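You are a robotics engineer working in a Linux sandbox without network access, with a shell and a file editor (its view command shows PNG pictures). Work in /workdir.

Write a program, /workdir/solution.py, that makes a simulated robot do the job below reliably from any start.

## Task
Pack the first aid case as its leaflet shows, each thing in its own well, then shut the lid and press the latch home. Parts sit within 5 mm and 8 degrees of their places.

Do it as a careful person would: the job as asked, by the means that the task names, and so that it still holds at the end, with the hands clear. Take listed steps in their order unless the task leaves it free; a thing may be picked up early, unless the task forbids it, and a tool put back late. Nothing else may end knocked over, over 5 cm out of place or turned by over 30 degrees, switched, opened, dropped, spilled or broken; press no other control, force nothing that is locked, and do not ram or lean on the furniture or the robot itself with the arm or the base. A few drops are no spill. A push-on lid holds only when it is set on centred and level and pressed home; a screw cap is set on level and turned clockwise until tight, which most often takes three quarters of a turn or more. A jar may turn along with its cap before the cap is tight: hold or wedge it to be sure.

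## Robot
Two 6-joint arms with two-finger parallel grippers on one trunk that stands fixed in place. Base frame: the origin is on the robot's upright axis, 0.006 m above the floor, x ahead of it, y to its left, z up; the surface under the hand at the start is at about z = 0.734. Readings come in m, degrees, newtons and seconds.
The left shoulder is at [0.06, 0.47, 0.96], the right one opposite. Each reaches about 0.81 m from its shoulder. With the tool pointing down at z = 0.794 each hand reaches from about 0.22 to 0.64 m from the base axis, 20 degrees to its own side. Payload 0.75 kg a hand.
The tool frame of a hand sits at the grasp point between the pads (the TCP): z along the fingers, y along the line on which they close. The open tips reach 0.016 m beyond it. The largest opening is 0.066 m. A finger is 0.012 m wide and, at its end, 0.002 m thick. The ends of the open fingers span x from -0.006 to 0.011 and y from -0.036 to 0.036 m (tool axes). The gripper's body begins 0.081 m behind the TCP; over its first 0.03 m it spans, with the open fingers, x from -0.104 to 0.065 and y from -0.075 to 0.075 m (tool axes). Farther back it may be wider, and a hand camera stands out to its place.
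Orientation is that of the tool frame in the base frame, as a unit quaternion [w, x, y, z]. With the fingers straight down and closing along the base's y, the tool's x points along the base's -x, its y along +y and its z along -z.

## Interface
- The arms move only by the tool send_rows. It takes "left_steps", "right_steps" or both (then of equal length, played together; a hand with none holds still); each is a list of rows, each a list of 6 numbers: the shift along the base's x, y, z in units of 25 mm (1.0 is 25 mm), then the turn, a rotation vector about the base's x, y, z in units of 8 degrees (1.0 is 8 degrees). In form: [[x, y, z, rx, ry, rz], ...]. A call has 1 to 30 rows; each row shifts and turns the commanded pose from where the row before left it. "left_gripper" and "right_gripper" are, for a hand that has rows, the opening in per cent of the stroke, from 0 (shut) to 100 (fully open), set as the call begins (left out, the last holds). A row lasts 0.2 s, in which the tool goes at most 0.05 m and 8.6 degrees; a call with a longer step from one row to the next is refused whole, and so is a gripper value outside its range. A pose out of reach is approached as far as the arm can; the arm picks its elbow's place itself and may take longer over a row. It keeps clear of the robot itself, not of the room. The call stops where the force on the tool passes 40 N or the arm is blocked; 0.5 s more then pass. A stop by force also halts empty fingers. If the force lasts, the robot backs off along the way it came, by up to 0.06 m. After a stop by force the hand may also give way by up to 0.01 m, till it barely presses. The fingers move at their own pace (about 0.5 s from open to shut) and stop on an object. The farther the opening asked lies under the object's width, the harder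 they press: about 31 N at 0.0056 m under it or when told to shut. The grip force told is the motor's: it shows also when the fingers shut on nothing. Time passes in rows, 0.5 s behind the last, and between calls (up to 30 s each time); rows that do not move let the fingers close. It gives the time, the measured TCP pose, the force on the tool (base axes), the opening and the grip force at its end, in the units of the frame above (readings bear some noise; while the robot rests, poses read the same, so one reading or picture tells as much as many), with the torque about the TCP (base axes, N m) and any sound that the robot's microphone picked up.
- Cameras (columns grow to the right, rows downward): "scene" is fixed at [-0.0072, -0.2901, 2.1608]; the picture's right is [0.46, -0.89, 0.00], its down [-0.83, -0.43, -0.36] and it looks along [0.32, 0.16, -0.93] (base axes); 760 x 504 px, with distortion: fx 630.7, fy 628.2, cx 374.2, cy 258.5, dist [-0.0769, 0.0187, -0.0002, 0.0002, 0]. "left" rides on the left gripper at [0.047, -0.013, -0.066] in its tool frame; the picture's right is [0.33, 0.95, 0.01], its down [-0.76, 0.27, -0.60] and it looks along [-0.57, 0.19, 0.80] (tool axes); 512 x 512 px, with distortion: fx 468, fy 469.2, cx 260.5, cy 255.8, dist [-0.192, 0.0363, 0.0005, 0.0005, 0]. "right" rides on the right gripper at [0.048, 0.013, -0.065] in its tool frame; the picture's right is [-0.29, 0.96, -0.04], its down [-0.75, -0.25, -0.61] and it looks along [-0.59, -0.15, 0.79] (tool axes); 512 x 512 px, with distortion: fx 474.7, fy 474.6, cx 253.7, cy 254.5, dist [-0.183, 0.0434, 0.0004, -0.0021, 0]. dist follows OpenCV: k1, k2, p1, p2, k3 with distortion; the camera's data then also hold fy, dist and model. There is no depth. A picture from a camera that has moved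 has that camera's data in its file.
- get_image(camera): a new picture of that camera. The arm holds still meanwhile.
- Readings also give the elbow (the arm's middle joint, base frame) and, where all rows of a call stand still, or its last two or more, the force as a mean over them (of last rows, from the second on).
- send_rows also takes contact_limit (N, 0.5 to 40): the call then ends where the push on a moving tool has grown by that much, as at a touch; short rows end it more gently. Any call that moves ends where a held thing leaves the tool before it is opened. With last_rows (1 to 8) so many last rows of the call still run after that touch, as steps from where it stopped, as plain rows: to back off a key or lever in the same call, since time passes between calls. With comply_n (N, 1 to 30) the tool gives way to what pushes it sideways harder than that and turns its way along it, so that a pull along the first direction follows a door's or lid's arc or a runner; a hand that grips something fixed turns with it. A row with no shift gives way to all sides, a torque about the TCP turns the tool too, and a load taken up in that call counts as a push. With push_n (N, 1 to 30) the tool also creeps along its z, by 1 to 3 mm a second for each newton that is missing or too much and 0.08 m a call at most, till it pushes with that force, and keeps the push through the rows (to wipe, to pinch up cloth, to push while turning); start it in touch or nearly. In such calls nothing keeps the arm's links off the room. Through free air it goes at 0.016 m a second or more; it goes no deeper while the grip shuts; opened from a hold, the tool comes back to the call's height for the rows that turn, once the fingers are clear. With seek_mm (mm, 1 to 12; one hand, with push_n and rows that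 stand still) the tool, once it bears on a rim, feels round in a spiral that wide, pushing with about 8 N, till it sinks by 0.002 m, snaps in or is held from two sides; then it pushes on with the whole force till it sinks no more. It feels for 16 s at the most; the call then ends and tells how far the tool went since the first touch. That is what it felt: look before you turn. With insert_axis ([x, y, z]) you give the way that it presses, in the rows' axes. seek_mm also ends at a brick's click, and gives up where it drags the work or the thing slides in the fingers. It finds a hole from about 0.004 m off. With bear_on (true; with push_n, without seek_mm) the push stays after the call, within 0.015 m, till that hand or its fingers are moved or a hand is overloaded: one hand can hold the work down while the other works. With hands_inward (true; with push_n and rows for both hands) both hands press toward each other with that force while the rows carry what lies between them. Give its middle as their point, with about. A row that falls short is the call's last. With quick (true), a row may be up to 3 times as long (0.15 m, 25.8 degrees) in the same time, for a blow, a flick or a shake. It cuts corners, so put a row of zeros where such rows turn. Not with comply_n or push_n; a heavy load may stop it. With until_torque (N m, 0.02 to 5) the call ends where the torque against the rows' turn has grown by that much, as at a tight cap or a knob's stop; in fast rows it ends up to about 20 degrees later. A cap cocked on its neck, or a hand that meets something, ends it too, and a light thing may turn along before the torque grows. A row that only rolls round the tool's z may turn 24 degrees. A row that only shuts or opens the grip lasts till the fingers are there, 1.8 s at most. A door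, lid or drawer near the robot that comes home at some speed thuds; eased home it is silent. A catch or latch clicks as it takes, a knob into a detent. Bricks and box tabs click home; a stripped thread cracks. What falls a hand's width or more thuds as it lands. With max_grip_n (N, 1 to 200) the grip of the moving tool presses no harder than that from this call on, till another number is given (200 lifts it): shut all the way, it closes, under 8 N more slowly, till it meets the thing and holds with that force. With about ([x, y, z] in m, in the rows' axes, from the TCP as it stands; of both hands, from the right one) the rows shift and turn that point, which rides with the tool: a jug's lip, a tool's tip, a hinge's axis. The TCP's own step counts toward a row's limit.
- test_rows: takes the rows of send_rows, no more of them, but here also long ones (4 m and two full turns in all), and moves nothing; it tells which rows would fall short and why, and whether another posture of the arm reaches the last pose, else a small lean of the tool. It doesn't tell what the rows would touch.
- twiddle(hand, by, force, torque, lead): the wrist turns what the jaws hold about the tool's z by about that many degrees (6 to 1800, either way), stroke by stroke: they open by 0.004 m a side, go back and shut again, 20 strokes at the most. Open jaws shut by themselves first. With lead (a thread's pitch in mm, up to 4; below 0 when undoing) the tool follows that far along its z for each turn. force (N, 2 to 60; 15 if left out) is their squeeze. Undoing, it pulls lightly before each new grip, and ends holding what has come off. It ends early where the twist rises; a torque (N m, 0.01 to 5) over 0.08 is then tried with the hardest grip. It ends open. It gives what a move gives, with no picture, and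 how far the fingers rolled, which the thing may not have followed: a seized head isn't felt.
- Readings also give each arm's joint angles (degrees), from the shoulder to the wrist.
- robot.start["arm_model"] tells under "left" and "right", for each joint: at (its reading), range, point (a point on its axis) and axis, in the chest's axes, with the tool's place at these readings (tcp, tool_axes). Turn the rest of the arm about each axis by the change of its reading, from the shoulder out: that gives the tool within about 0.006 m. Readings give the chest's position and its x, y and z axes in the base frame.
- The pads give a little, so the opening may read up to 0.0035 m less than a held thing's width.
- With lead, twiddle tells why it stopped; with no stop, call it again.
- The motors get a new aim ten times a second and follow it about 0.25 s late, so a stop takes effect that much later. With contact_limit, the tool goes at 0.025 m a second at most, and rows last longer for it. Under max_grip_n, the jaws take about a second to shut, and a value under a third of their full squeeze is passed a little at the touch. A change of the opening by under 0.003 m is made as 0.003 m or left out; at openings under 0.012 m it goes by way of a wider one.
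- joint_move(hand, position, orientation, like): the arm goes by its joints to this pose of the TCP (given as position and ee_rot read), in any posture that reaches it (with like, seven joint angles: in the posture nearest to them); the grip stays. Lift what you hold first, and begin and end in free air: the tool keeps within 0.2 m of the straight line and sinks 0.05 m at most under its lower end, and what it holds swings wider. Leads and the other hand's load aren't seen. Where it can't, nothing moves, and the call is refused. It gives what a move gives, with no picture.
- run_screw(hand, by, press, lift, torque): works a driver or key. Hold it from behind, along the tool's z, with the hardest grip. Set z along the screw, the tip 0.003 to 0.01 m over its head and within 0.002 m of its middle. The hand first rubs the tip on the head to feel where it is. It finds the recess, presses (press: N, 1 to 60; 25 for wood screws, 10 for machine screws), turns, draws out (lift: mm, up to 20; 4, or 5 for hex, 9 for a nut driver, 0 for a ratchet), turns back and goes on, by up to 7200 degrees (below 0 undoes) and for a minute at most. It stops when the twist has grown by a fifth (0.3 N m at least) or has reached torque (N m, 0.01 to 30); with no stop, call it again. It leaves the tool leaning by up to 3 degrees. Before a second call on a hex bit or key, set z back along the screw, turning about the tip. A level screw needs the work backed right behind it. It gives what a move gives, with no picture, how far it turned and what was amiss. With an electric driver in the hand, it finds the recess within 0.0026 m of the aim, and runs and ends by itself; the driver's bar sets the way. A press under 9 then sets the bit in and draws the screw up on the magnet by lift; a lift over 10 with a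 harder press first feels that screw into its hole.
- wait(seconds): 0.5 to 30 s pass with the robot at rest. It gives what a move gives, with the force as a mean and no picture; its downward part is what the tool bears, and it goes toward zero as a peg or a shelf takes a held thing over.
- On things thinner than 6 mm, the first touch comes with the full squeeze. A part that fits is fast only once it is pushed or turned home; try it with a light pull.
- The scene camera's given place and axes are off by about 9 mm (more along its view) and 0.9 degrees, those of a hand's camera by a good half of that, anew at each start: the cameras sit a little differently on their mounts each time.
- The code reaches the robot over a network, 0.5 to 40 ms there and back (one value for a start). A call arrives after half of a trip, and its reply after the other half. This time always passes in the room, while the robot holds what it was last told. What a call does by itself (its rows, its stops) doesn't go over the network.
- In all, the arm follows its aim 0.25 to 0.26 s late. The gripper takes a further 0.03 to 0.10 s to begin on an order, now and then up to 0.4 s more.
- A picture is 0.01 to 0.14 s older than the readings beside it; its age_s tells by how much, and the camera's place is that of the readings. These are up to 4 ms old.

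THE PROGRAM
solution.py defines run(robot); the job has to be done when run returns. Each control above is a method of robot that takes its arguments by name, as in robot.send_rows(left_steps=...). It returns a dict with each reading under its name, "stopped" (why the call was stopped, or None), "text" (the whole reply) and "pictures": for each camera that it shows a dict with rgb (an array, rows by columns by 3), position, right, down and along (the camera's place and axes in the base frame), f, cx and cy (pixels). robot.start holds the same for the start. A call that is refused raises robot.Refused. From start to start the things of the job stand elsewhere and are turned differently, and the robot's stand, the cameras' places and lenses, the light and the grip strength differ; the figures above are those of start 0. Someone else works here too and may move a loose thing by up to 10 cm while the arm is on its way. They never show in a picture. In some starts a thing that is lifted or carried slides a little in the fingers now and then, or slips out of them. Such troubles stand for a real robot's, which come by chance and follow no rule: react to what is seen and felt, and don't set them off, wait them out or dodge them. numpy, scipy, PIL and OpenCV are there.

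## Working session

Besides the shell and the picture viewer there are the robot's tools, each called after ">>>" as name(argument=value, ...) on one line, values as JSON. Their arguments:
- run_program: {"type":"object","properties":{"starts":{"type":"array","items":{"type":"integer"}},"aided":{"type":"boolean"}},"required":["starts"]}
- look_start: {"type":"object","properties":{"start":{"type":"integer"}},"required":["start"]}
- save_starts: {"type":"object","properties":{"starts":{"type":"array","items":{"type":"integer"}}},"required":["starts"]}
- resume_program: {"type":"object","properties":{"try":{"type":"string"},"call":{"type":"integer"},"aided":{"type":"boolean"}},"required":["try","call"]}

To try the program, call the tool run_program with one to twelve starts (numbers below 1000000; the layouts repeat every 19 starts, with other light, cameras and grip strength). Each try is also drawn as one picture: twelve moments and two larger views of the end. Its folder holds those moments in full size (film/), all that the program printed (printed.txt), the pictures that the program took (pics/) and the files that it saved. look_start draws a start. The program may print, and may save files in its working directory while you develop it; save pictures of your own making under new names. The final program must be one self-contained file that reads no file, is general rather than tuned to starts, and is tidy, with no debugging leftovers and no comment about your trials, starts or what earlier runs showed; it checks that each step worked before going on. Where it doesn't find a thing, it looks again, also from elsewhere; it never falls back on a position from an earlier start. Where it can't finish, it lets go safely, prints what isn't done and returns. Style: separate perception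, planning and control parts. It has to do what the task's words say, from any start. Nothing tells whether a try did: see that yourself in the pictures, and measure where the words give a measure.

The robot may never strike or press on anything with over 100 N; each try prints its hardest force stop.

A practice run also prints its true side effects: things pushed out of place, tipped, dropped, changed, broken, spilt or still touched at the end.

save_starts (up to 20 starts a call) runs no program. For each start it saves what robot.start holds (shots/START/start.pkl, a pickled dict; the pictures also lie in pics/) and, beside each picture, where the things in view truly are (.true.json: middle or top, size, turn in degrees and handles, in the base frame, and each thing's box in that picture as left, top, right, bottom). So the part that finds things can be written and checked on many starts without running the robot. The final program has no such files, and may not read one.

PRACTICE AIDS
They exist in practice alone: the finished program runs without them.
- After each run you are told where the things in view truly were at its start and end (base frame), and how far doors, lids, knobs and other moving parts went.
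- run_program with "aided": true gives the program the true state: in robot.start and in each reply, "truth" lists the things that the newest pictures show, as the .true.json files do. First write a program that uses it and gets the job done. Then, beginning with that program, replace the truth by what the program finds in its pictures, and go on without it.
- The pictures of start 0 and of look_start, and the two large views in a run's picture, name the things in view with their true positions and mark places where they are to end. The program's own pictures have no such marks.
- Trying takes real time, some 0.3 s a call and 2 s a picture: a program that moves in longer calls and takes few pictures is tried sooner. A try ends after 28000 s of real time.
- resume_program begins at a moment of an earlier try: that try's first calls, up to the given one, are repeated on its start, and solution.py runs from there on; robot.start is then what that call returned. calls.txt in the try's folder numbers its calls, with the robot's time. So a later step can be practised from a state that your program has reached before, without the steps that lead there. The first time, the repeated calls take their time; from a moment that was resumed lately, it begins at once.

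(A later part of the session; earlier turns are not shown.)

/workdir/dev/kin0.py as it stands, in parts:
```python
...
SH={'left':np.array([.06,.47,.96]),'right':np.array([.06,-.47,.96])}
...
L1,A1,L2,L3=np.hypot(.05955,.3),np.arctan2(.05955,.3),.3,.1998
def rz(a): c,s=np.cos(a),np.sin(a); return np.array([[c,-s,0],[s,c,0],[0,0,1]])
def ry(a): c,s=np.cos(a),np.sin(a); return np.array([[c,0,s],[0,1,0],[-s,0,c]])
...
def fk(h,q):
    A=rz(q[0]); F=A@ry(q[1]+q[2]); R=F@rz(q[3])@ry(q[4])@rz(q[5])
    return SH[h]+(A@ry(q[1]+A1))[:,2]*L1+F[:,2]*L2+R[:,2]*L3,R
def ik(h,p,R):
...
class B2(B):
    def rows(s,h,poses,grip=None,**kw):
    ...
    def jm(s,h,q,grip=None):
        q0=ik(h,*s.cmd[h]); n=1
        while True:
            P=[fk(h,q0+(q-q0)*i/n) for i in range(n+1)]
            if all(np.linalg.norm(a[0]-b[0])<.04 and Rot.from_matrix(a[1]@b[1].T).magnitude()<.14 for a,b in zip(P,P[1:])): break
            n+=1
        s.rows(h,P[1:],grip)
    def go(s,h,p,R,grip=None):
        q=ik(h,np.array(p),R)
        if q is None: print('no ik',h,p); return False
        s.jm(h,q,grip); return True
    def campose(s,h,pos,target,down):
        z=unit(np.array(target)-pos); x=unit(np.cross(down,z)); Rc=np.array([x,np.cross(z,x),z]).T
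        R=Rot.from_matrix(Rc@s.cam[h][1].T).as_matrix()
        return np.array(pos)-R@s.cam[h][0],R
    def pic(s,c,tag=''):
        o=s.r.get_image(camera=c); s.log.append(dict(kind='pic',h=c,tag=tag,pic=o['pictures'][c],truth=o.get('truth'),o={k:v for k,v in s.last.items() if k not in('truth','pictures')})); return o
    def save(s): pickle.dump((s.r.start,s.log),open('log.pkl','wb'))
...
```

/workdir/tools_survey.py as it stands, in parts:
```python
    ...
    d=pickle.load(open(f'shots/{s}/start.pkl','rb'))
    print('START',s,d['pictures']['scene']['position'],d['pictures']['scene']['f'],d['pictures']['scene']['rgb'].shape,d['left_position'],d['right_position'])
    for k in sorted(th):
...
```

View /workdir/tmp/v.png

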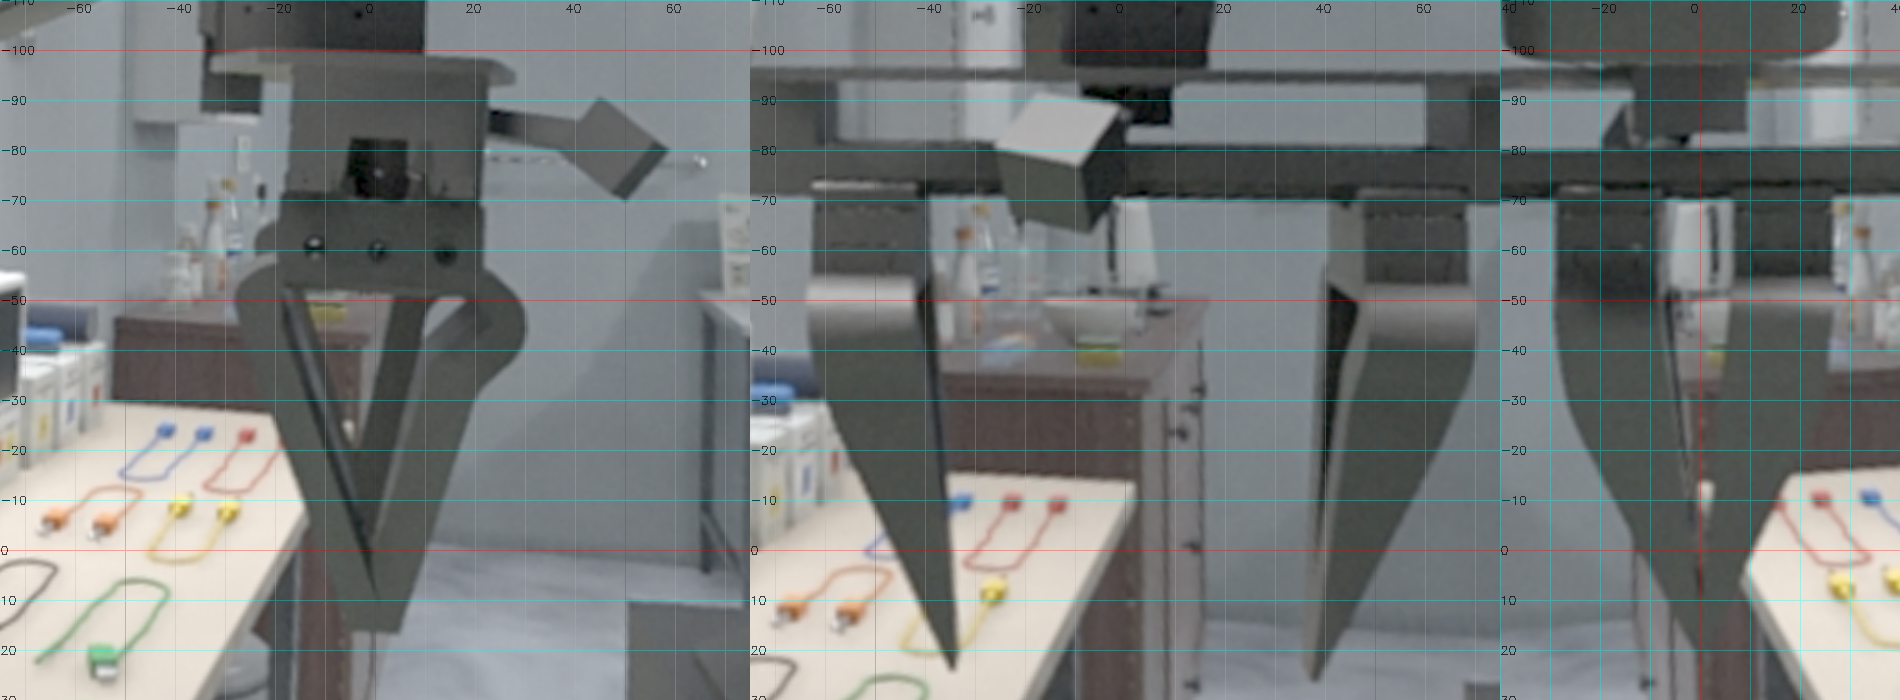

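```bash
cd /workdir
cat > solution.py <<'E'
import sys; sys.path.insert(0,'/workdir/dev')
from kin0 import *
G=np.array([[0,y,z] for y in(-.06,-.035,0,.035,.06) for z in(.016,-.03,-.08)]+[[.05,0,-.075],[-.1,0,-.1],[-.06,0,-.1],[0,0,-.14],[0,0,-.2]])
def run(robot):
    b=B2(robot); rng=np.random.default_rng(1)
    T={t['name']:t for t in robot.start['truth']}
    c=T['first aid case']; cp=np.array(c['centre']); cp[2]=c['foot_top_z'][0]; cR=rz(np.radians(c['yaw']))
    for h in b.cmd: b.cmd[h]=(b.cmd[h][0]+[0,0,.004],D)
    def free(h,q,zm=.14):
        p,R=fk(h,q); w=p-R[:,2]*L3; e=SH[h]+(rz(q[0])@ry(q[1]+A1))[:,2]*L1
        P=(np.vstack([G@R.T+p,np.linspace(w,e,8)])-cp)@cR
        if P[:,2].min()<zm: return False
        return not np.any((abs(P[:,0])<.18)&(P[:,1]>.06)&(P[:,1]<.24)&(P[:,2]<.34))
    def safe(h,q,zm=.14):
        q0=ik(h,*b.cmd[h]); return all(free(h,q0+(q-q0)*t,zm) for t in np.linspace(0,1,25))
    def views(h,t,n,dist,spread,tag,tilt=35,zm=.14):
        k=0
        for it in range(4000):
            tt=t+cR@(rng.uniform(-1,1,3)*spread); a=rng.uniform(0,6.28); e=np.radians(tilt)*np.sqrt(rng.uniform()); r=rng.uniform(0,6.28)
            p,R=b.campose(h,tt+rng.uniform(*dist)*np.array([np.sin(e)*np.cos(a),np.sin(e)*np.sin(a),np.cos(e)]),tt,[np.cos(r),np.sin(r),0])
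            q=ik(h,p,R)
            if q is None or abs(q[3])>1.6 or q[4]<.35 or not safe(h,q,zm): continue
            b.jm(h,q); b.pic(h,tag); k+=1
            if k==n: break
    park=np.radians([0,-40,90,0,100,0])
    for h in b.cmd: b.go(h,b.cmd[h][0]*[1,1,0]+[0,0,1.12],D); b.jm(h,park)
    b.pic('scene')
    for h in b.cmd:
        views(h,cp+[0,0,.03],30,(.18,.42),np.array([.08,.03,0]),'case')
        if h=='right': views(h,np.array(T['lift out tray']['centre']),6,(.2,.3),np.array([.01,.01,0]),'tray',40,.1)
        if h=='left': views(h,cp+cR@[0,.12,.2],4,(.3,.4),np.array([.01,.01,0]),'lid',80)
        b.go(h,b.cmd[h][0]*[1,1,0]+[0,0,1.1],b.cmd[h][1]); b.jm(h,park)
    h='left'
    for k in range(16):
        p=np.array([.43,.15,1.0])+rng.uniform(-1,1,3)*.003
        side=np.array([.65,.76,0])*(.008 if k>=8 else 0)
        b.go(h,p+[0,0,.02]+side,D) if k==0 else None
        b.rows(h,[(p+[0,0,.02]+side,D)]*2+[(p+(side+[0,0,.02])*f,D) for f in(.6,.3,.15,.05,0)]); b.log[-1]['tag']='rep'
        b.rows(h,[(p-[0,0,.004*f],D) for f in range(1,5)]); b.log[-1]['tag']='rep2'
    b.save()
E
```

```text
(no output)
```

>>> run_program(starts=[1,9,11,18], aided=true)

```text
start 1: the program ran to its end; ended at 384 s after 199 calls; force stops 0; side effects: none; picture: runs/005_start1/film.png
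truly, at the start (base frame, m): first aid case middle [0.46, -0.057, 0.784], turned -80.0 degrees; white dressing carton middle [0.505, -0.453, 0.754], turned 130.0 degrees; purple lozenge carton middle [0.364, 0.341, 0.761], turned -84.0 degrees; yellow plaster carton middle [0.547, 0.125, 0.775], turned 77.0 degrees; small saline bottle middle [0.421, 0.17, 0.795], turned 67.0 degrees; small antiseptic bottle middle [0.28, 0.094, 0.795], turned 39.0 degrees; red balm pot middle [0.525, -0.284, 0.758], turned 18.0 degrees; long crepe bandage middle [0.46, 0.305, 0.75]; long crepe bandage middle [0.26, 0.269, 0.75]; long crepe bandage middle [0.589, 0.304, 0.75]; lift out tray middle [0.401, -0.305, 0.75], turned -85.0 degrees; short crepe bandage middle [0.357, 0.263, 0.748]; plaster tape reel middle [0.565, -0.363, 0.749], turned -148.0 degrees; plaster tape reel middle [0.634, -0.154, 0.749], turned -99.0 degrees; case lid middle [0.601, -0.032, 0.907], turned to 110.0 degrees (shut 0.0, open 110.0); green latch middle [0.615, -0.029, 1.007], turned to 70.0 degrees (shut 0.0, open 80.0)
truly, at the end (base frame, m): first aid case middle [0.46, -0.057, 0.784], turned -80.0 degrees; white dressing carton middle [0.505, -0.453, 0.754], turned 130.0 degrees; purple lozenge carton middle [0.364, 0.341, 0.761], turned -84.0 degrees; yellow plaster carton middle [0.547, 0.125, 0.775], turned 77.0 degrees; small saline bottle middle [0.421, 0.17, 0.795], turned 67.0 degrees; small antiseptic bottle middle [0.28, 0.094, 0.795], turned 39.0 degrees; red balm pot middle [0.525, -0.284, 0.758], turned 18.0 degrees; long crepe bandage middle [0.46, 0.305, 0.75]; long crepe bandage middle [0.26, 0.269, 0.75]; long crepe bandage middle [0.589, 0.304, 0.75]; lift out tray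 middle [0.401, -0.305, 0.75], turned -85.0 degrees; short crepe bandage middle [0.357, 0.263, 0.748]; plaster tape reel middle [0.565, -0.363, 0.749], turned -148.0 degrees; plaster tape reel middle [0.634, -0.154, 0.749], turned -99.0 degrees; case lid middle [0.601, -0.032, 0.907], turned to 110.0 degrees (shut 0.0, open 110.0); green latch middle [0.615, -0.029, 1.007], turned to 70.0 degrees (shut 0.0, open 80.0)
truly, parts that move: case lid turns from 0 (shut) to 110 (open) degrees: 110 at the start, 110 to 110 on the way, 110 at the end; green latch turns from 0 (shut) to 80 (open) degrees: 70 at the start, 70 to 70 on the way, 70 at the end; green case handle turns from 0 (shut) to 90 (open) degrees: 0 at the start, 0 to 0 on the way, 0 at the end

start 9: the program ran to its end; ended at 390 s after 199 calls; force stops 0; side effects: none; picture: runs/005_start9/film.png
truly, at the start (base frame, m): first aid case middle [0.383, -0.036, 0.788], turned -84.0 degrees; white dressing carton middle [0.445, -0.48, 0.76], turned -93.0 degrees; purple lozenge carton middle [0.532, 0.147, 0.766], turned -60.0 degrees; yellow plaster carton middle [0.45, 0.154, 0.779], turned 7.0 degrees; small saline bottle middle [0.357, 0.341, 0.799], turned 20.0 degrees; small antiseptic bottle middle [0.309, 0.277, 0.799], turned -44.0 degrees; red balm pot middle [0.6, -0.239, 0.764], turned -158.0 degrees; long crepe bandage middle [0.54, 0.38, 0.756]; long crepe bandage middle [0.447, 0.335, 0.756]; long crepe bandage middle [0.646, 0.238, 0.756]; lift out tray middle [0.383, -0.276, 0.756], turned -82.0 degrees; short crepe bandage middle [0.624, -0.053, 0.754]; plaster tape reel middle [0.359, 0.166, 0.755], turned 178.0 degrees; plaster tape reel middle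 [0.567, -0.475, 0.755], turned 95.0 degrees; green latch middle [0.531, -0.02, 1.0], turned to 70.0 degrees (shut 0.0, open 80.0); case lid middle [0.518, -0.021, 0.905], turned to 110.0 degrees (shut 0.0, open 110.0)
truly, at the end (base frame, m): first aid case middle [0.383, -0.036, 0.788], turned -84.0 degrees; white dressing carton middle [0.445, -0.48, 0.76], turned -93.0 degrees; purple lozenge carton middle [0.532, 0.147, 0.766], turned -60.0 degrees; yellow plaster carton middle [0.45, 0.154, 0.779], turned 7.0 degrees; small saline bottle middle [0.357, 0.341, 0.799], turned 20.0 degrees; small antiseptic bottle middle [0.309, 0.277, 0.799], turned -44.0 degrees; red balm pot middle [0.6, -0.239, 0.764], turned -158.0 degrees; long crepe bandage middle [0.54, 0.38, 0.756]; long crepe bandage middle [0.646, 0.238, 0.756]; lift out tray middle [0.383, -0.276, 0.756], turned -82.0 degrees; short crepe bandage middle [0.624, -0.053, 0.754]; plaster tape reel middle [0.359, 0.166, 0.755], turned 178.0 degrees; plaster tape reel middle [0.567, -0.475, 0.755], turned 95.0 degrees; green latch middle [0.531, -0.02, 1.0], turned to 70.0 degrees (shut 0.0, open 80.0); case lid middle [0.518, -0.021, 0.905], turned to 110.0 degrees (shut 0.0, open 110.0); green case handle middle [0.524, -0.022, 0.877], turned to 0.0 degrees (shut 0.0, open 90.0)
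truly, parts that move: green latch turns from 0 (shut) to 80 (open) degrees: 70 at the start, 70 to 70 on the way, 70 at the end; case lid turns from 0 (shut) to 110 (open) degrees: 110 at the start, 110 to 110 on the way, 110 at the end; green case handle turns from 0 (shut) to 90 (open) degrees: 0 at the start, 0 to 0 on the way, 0 at the end

start 11: the program ran to its end; ended at 380 s after 200 calls; force stops 0; side effects: none; picture: runs/005_start11/film.png
truly, at the start (base frame, m): first aid case middle [0.47, 0.072, 0.786], turned -96.0 degrees; white dressing carton middle [0.594, -0.361, 0.757], turned 164.0 degrees; purple lozenge carton middle [0.451, 0.488, 0.764], turned -175.0 degrees; yellow plaster carton middle [0.617, 0.377, 0.777], turned -4.0 degrees; small saline bottle middle [0.417, 0.254, 0.797], turned -152.0 degrees; small antiseptic bottle middle [0.316, 0.435, 0.797], turned -73.0 degrees; red balm pot middle [0.537, -0.228, 0.761], turned 59.0 degrees; long crepe bandage middle [0.267, 0.13, 0.753]; long crepe bandage middle [0.492, 0.358, 0.753]; long crepe bandage middle [0.525, 0.306, 0.753]; lift out tray middle [0.38, -0.185, 0.753], turned -124.0 degrees; short crepe bandage middle [0.348, 0.346, 0.752]; plaster tape reel middle [0.559, -0.142, 0.753], turned 152.0 degrees; plaster tape reel middle [0.508, -0.166, 0.753], turned -91.0 degrees; case lid middle [0.607, 0.059, 0.905], turned to 110.0 degrees (shut 0.0, open 110.0); green latch middle [0.621, 0.057, 1.001], turned to 70.0 degrees (shut 0.0, open 80.0)
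truly, at the end (base frame, m): first aid case middle [0.47, 0.072, 0.786], turned -96.0 degrees; white dressing carton middle [0.594, -0.361, 0.757], turned 164.0 degrees; yellow plaster carton middle [0.617, 0.377, 0.777], turned -4.0 degrees; small saline bottle middle [0.417, 0.254, 0.797], turned -152.0 degrees; small antiseptic bottle middle [0.316, 0.435, 0.797], turned -73.0 degrees; red balm pot middle [0.537, -0.228, 0.761], turned 59.0 degrees; long crepe bandage middle [0.267, 0.13, 0.753]; long crepe bandage middle [0.492, 0.358, 0.753]; long crepe bandage middle [0.525, 0.306, 0.753]; lift out tray middle [0.38, -0.185, 0.753], turned -124.0 degrees; short crepe bandage middle [0.348, 0.346, 0.752]; plaster tape reel middle [0.559, -0.142, 0.753], turned 152.0 degrees; plaster tape reel middle [0.508, -0.166, 0.753], turned -91.0 degrees; case lid middle [0.607, 0.059, 0.905], turned to 110.0 degrees (shut 0.0, open 110.0); green latch middle [0.621, 0.057, 1.001], turned to 70.0 degrees (shut 0.0, open 80.0); green case handle middle [0.613, 0.057, 0.877], turned to 0.0 degrees (shut 0.0, open 90.0)
truly, parts that move: case lid turns from 0 (shut) to 110 (open) degrees: 110 at the start, 110 to 110 on the way, 110 at the end; green latch turns from 0 (shut) to 80 (open) degrees: 70 at the start, 70 to 70 on the way, 70 at the end; green case handle turns from 0 (shut) to 90 (open) degrees: 0 at the start, 0 to 0 on the way, 0 at the end
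no ik right [ 0.3462 -0.0727  1.12  ]

start 18: the program ran to its end; ended at 334 s after 192 calls; force stops 0; side effects: none; picture: runs/005_start18/film.png
truly, at the start (base frame, m): first aid case middle [0.466, -0.052, 0.778], turned -89.0 degrees; white dressing carton middle [0.612, -0.419, 0.749], turned -4.0 degrees; purple lozenge carton middle [0.556, 0.37, 0.756], turned 92.0 degrees; yellow plaster carton middle [0.571, 0.299, 0.769], turned -43.0 degrees; small saline bottle middle [0.603, 0.1, 0.789], turned 48.0 degrees; small antiseptic bottle middle [0.606, 0.17, 0.789], turned 26.0 degrees; red balm pot middle [0.395, -0.308, 0.754], turned -22.0 degrees; long crepe bandage middle [0.479, 0.178, 0.746]; long crepe bandage middle [0.294, 0.239, 0.746]; long crepe bandage middle [0.353, 0.166, 0.746]; lift out tray middle [0.474, -0.49, 0.745], turned 120.0 degrees; short crepe bandage middle [0.601, -0.231, 0.744]; plaster tape reel middle [0.28, 0.311, 0.745], turned 113.0 degrees; plaster tape reel middle [0.604, -0.167, 0.745], turned 110.0 degrees; case lid middle [0.602, -0.049, 0.895], turned to 110.0 degrees (shut 0.0, open 110.0); green latch middle [0.616, -0.049, 0.99], turned to 70.0 degrees (shut 0.0, open 80.0)
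truly, at the end (base frame, m): first aid case middle [0.466, -0.052, 0.778], turned -89.0 degrees; white dressing carton middle [0.612, -0.419, 0.749], turned -4.0 degrees; purple lozenge carton middle [0.556, 0.37, 0.756], turned 92.0 degrees; yellow plaster carton middle [0.571, 0.299, 0.769], turned -43.0 degrees; small saline bottle middle [0.603, 0.1, 0.789], turned 48.0 degrees; small antiseptic bottle middle [0.606, 0.17, 0.789], turned 26.0 degrees; red balm pot middle [0.395, -0.308, 0.754], turned -22.0 degrees; long crepe bandage middle [0.479, 0.178, 0.746]; long crepe bandage middle [0.294, 0.239, 0.746]; long crepe bandage middle [0.353, 0.166, 0.746]; lift out tray middle [0.474, -0.49, 0.745], turned 120.0 degrees; short crepe bandage middle [0.601, -0.231, 0.744]; plaster tape reel middle [0.28, 0.311, 0.745], turned 113.0 degrees; plaster tape reel middle [0.604, -0.167, 0.745], turned 110.0 degrees; green latch middle [0.616, -0.049, 0.99], turned to 70.0 degrees (shut 0.0, open 80.0); case lid middle [0.602, -0.049, 0.895], turned to 110.0 degrees (shut 0.0, open 110.0)
truly, parts that move: case lid turns from 0 (shut) to 110 (open) degrees: 110 at the start, 110 to 110 on the way, 110 at the end; green latch turns from 0 (shut) to 80 (open) degrees: 70 at the start, 70 to 70 on the way, 70 at the end; green case handle turns from 0 (shut) to 90 (open) degrees: 0 at the start, 0 to 0 on the way, 0 at the end
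no ik right [ 0.3461 -0.0716  1.12  ]
no ik right [ 0.46152689 -0.35682375  1.1       ]
```

```bash
cd /workdir; ls -l --time-style=full-iso runs/005_start*/{log.pkl,solution.py} | cut -c25-; df -h . | tail -1; cat > tmp/a.py <<'E'
import sys; sys.path.insert(0,'dev')
from kin0 import *
np.set_printoptions(suppress=True,linewidth=200)
for s in (1,9,11,18):
    st,log=pickle.load(open(f'runs/005_start{s}/log.pkl','rb'))
    for tag in('rep','rep2'):
        E=np.array([(np.array(l['o']['left_position'])-l['cmd'][0])*1e3 for l in log if l.get('tag')==tag])@rz(np.radians(-41))
        print(s,tag,E[:8].mean(0).round(1),E[:8].std(0).round(1),E[8:].mean(0).round(1),E[8:].std(0).round(1))
st,log=pickle.load(open(f'runs/005_start9/log.pkl','rb'))
ims=[]
for i,l in enumerate(log):
    if l['kind']=='pic' and l['h']!='scene':
        im=cv2.resize(l['pic']['rgb'][...,::-1],(200,200),interpolation=cv2.INTER_AREA); cv2.putText(im,str(i),(2,14),0,.5,(0,0,255),2); ims.append(im)
ims+=[ims[0]*0]*(70-len(ims))
cv2.imwrite('tmp/v.png',np.vstack([np.hstack(ims[10*i:10*i+10]) for i in range(7)]))
E
python3 tmp/a.py
```

```text
 59404323 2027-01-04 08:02:31.576943969 +0000 runs/005_start1/log.pkl
     2360 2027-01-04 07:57:56.574813070 +0000 runs/005_start1/solution.py
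 59402684 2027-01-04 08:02:30.224943912 +0000 runs/005_start11/log.pkl
     2360 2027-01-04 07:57:58.042951160 +0000 runs/005_start11/solution.py
 59398764 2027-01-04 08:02:04.316942819 +0000 runs/005_start18/log.pkl
     2360 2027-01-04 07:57:57.456134230 +0000 runs/005_start18/solution.py
 59404097 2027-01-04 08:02:32.628944014 +0000 runs/005_start9/log.pkl
     2360 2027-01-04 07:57:59.376021143 +0000 runs/005_start9/solution.py
/dev/vda        252G  1.8G   80G   3% /
1 rep [ 2.   1.4 -0.8] [0.4 0.9 3.8] [ 1.9  2.2 -7.4] [0.4 0.3 6.2]
1 rep2 [ 1.7  1.3 -0.5] [0.4 0.8 3.6] [ 1.2  1.6 -7.3] [0.3 0.4 5.9]
9 rep [-0.8  1.3 -1.4] [0.5 0.9 2.3] [-1.   2.  -5.3] [0.5 0.3 3.4]
9 rep2 [-0.9  1.4 -0.6] [0.2 0.7 2.8] [-1.3  1.8 -4.3] [0.5 0.2 3.7]
11 rep [-0.9  0.  -3.6] [0.4 0.6 2.4] [-1.4  1.7 -5.4] [0.5 0.2 2.7]
11 rep2 [-1.  -0.  -2.7] [0.4 0.7 1.9] [-1.7  1.1 -4.3] [0.5 0.3 2.8]
18 rep [-0.8  1.1 -5.9] [0.5 0.7 2. ] [-1.5  3.  -9. ] [0.6 0.5 5.3]
18 rep2 [-0.9  1.1 -4.4] [0.4 0.6 1.9] [-2.1  2.6 -7.9] [0.5 0.4 5.2]
```

View /workdir/tmp/v.png

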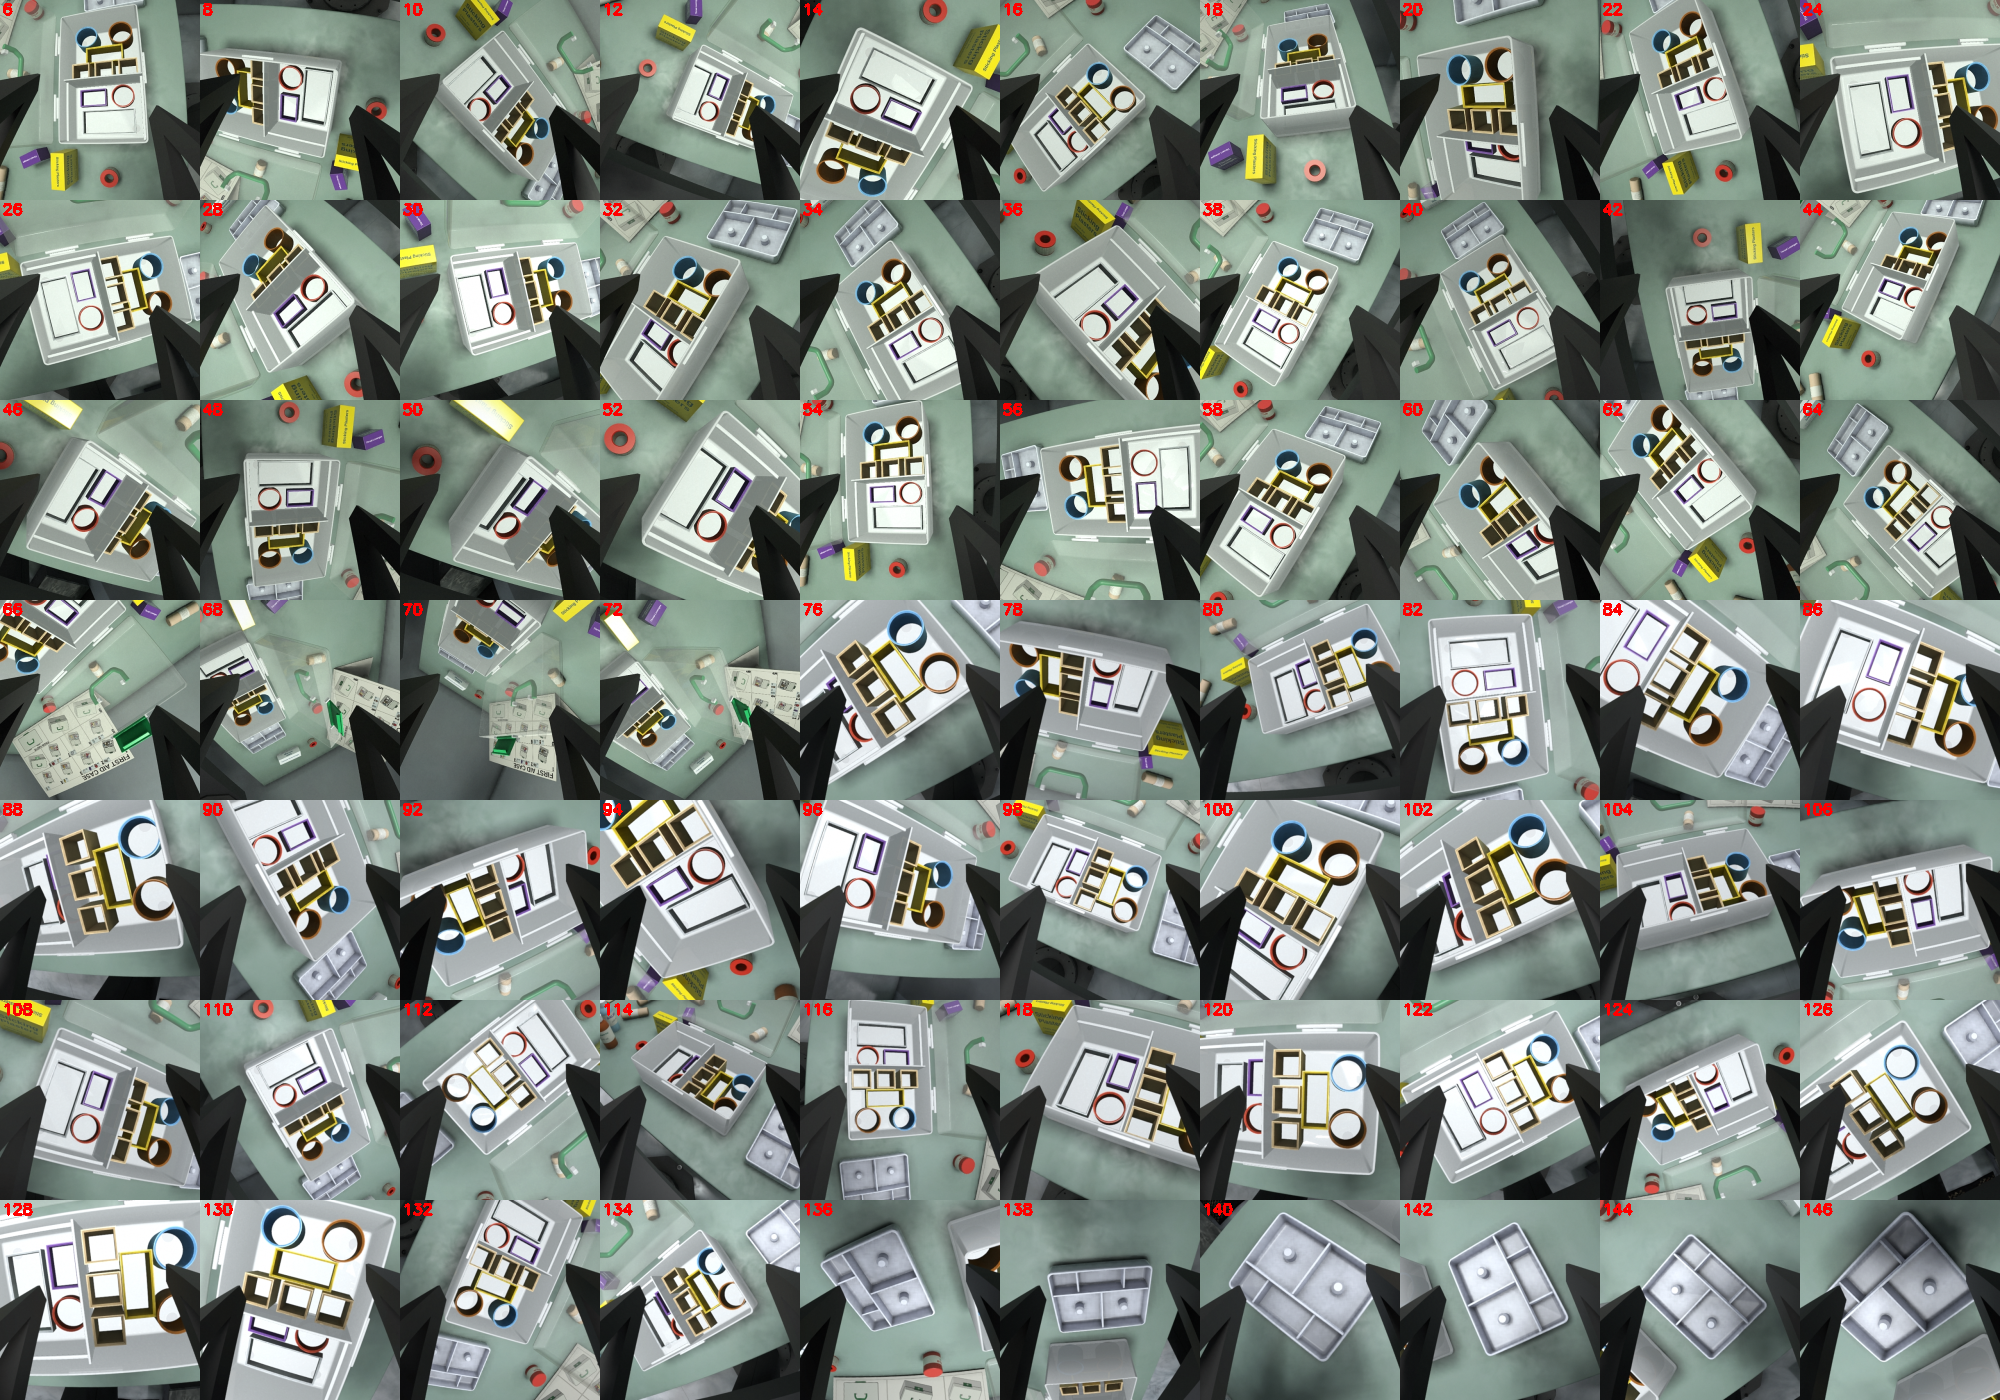

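```bash
cd /workdir; cat > tmp/a.py <<'E'
import sys; sys.path.insert(0,'dev')
from kin0 import *
np.set_printoptions(suppress=True,linewidth=250)
for s in (1,9,18):
    st,log=pickle.load(open(f'runs/005_start{s}/log.pkl','rb'))
    L=[l for l in log if l.get('tag') in('rep','rep2')]
    E=np.array([(np.array(l['o']['left_position'])-l['cmd'][0])*1e3 for l in L])
    print(E[:,2].round(1)); print(np.diff([l['o']['clock'] for l in L]).round(1)[:8])
    L=[l for l in log if l['kind']=='move' and l['h']=='left' and 'tag' not in l]
    E=np.array([(np.array(l['o']['left_position'])-l['cmd'][0])*1e3 for l in L]); print(E.T.round(0).astype(int))
st,log=pickle.load(open(f'runs/005_start9/log.pkl','rb'))
cv2.imwrite('tmp/v.png',np.hstack([cv2.resize(log[i]['pic']['rgb'][...,::-1],(1024,1024),interpolation=cv2.INTER_CUBIC) for i in (120,24)]))
E
python3 tmp/a.py
```

```text
[  1.7   2.8   3.9   3.1   2.1   2.2  -5.8  -6.7  -4.5  -3.8   2.3   3.3  -0.1  -0.8  -6.1  -3.7  -1.8  -4.    2.1   3.   -0.4  -0.8 -11.9 -12.5 -15.6 -15.  -13.9 -12.9  -7.7  -8.3  -9.7  -8.1]
[1.4 1.9 1.4 1.9 1.4 1.9 1.4 1.9]
[[  0   4   3  -2   1   2   1  -1   0  -3   2   0   1  -3   2   2  -1   3  -2   3   0   1   2   3   1   2   1   1   3   4   0   3   8   6   3   5   3   6  -1]
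 [  0  -2   2  -1   0  -5  -3   1  -6   1   2  -2   1   3   0  -1   1  -2   2  -3  -1   0   4  -5  -1   1   1  -4   3  -2   5   1  -6  -4  -2  -7  -5  -2   4]
 [ -1   3  -2  -2  -3 -14 -11  -7 -17  -5  -5 -14 -24  -5 -28 -25  -3 -14  -3 -19   3  -1  -5 -16  -3 -24  -5 -21  -3 -11  -4  -6 -25 -14  -4 -17 -12   5  -2]]
[  1.6   2.1   0.3  -0.2  -1.5   1.6  -1.   -1.2  -0.9   0.2  -0.5   1.7  -2.5  -2.4  -6.5  -6.9  -4.9  -5.6  -5.4  -5.   -0.2   1.7 -12.7 -10.8  -4.3  -1.1  -2.4  -1.2  -5.6  -4.5  -6.7  -7.6]
[1.3 2.  1.3 1.9 1.3 2.  1.3 1.9]
[[ -2   2   0  -2  -1  -1  -3   1   0  -1   0  -3  -1  -1   0   1   1   1   0   3   0   2  -3   1  -1  -1   0  -1   2  -2   2  -1   0   3   2   2   3   4  -3]
 [  2   1   4   3   3  -4   1  -3  -1   5  -2   4   4   1   4   6   0   2  -3  -1   2   0   4   2   1   6   1   2   0   5  -3   4  -3  -2   1   0  -2   1   7]
 [ -3   1   3  -2  -4 -10  -3 -30  -9  -6 -15  -3  -5 -11 -20  -6 -21  -5 -20 -18  -3 -11  -4  -4 -15  -3 -22  -5 -17  -6 -14  -6 -17 -14 -12 -19 -12  -3  -3]]
[ -2.9  -2.4  -7.8  -4.   -4.4  -2.7  -5.7  -3.1  -6.4  -5.8  -6.3  -8.4  -9.7  -5.6  -4.1  -3.   -2.2  -2.1  -3.7  -4.1 -15.7 -12.7  -2.6   0.9  -7.4  -8.4 -15.1 -14.8 -13.8 -12.1 -11.5 -10. ]
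[1.3 1.9 1.4 1.9 1.3 1.9 1.4 1.9]
[[  2   5  -1   0   1   1  -1   1  -1  -1   2   1   0   2  -1   4  -3   3  -3  -2  -1   3  -1  -2   1   2   0   1   2  -1   1   0  -1   6   5   4   2   4   1]
 [ -1  -4   3   1  -1  -4   0   5  -4   5  -1   1   4   5   1  -1   1   0   1   0   3   0   1   0   4   5  -4  -1   2  -2   2   1   4   0  -3   4   2   1   6]
 [ -1   5  -6  -3  -1 -14   2  -8 -18  -4  -8 -16 -25  -5 -28 -15  -6 -13  -4 -20  -3 -18  -6   1 -12  -7 -17  -7 -18 -21 -17 -20  -9 -26 -19  -5  -8   2  -4]]
```

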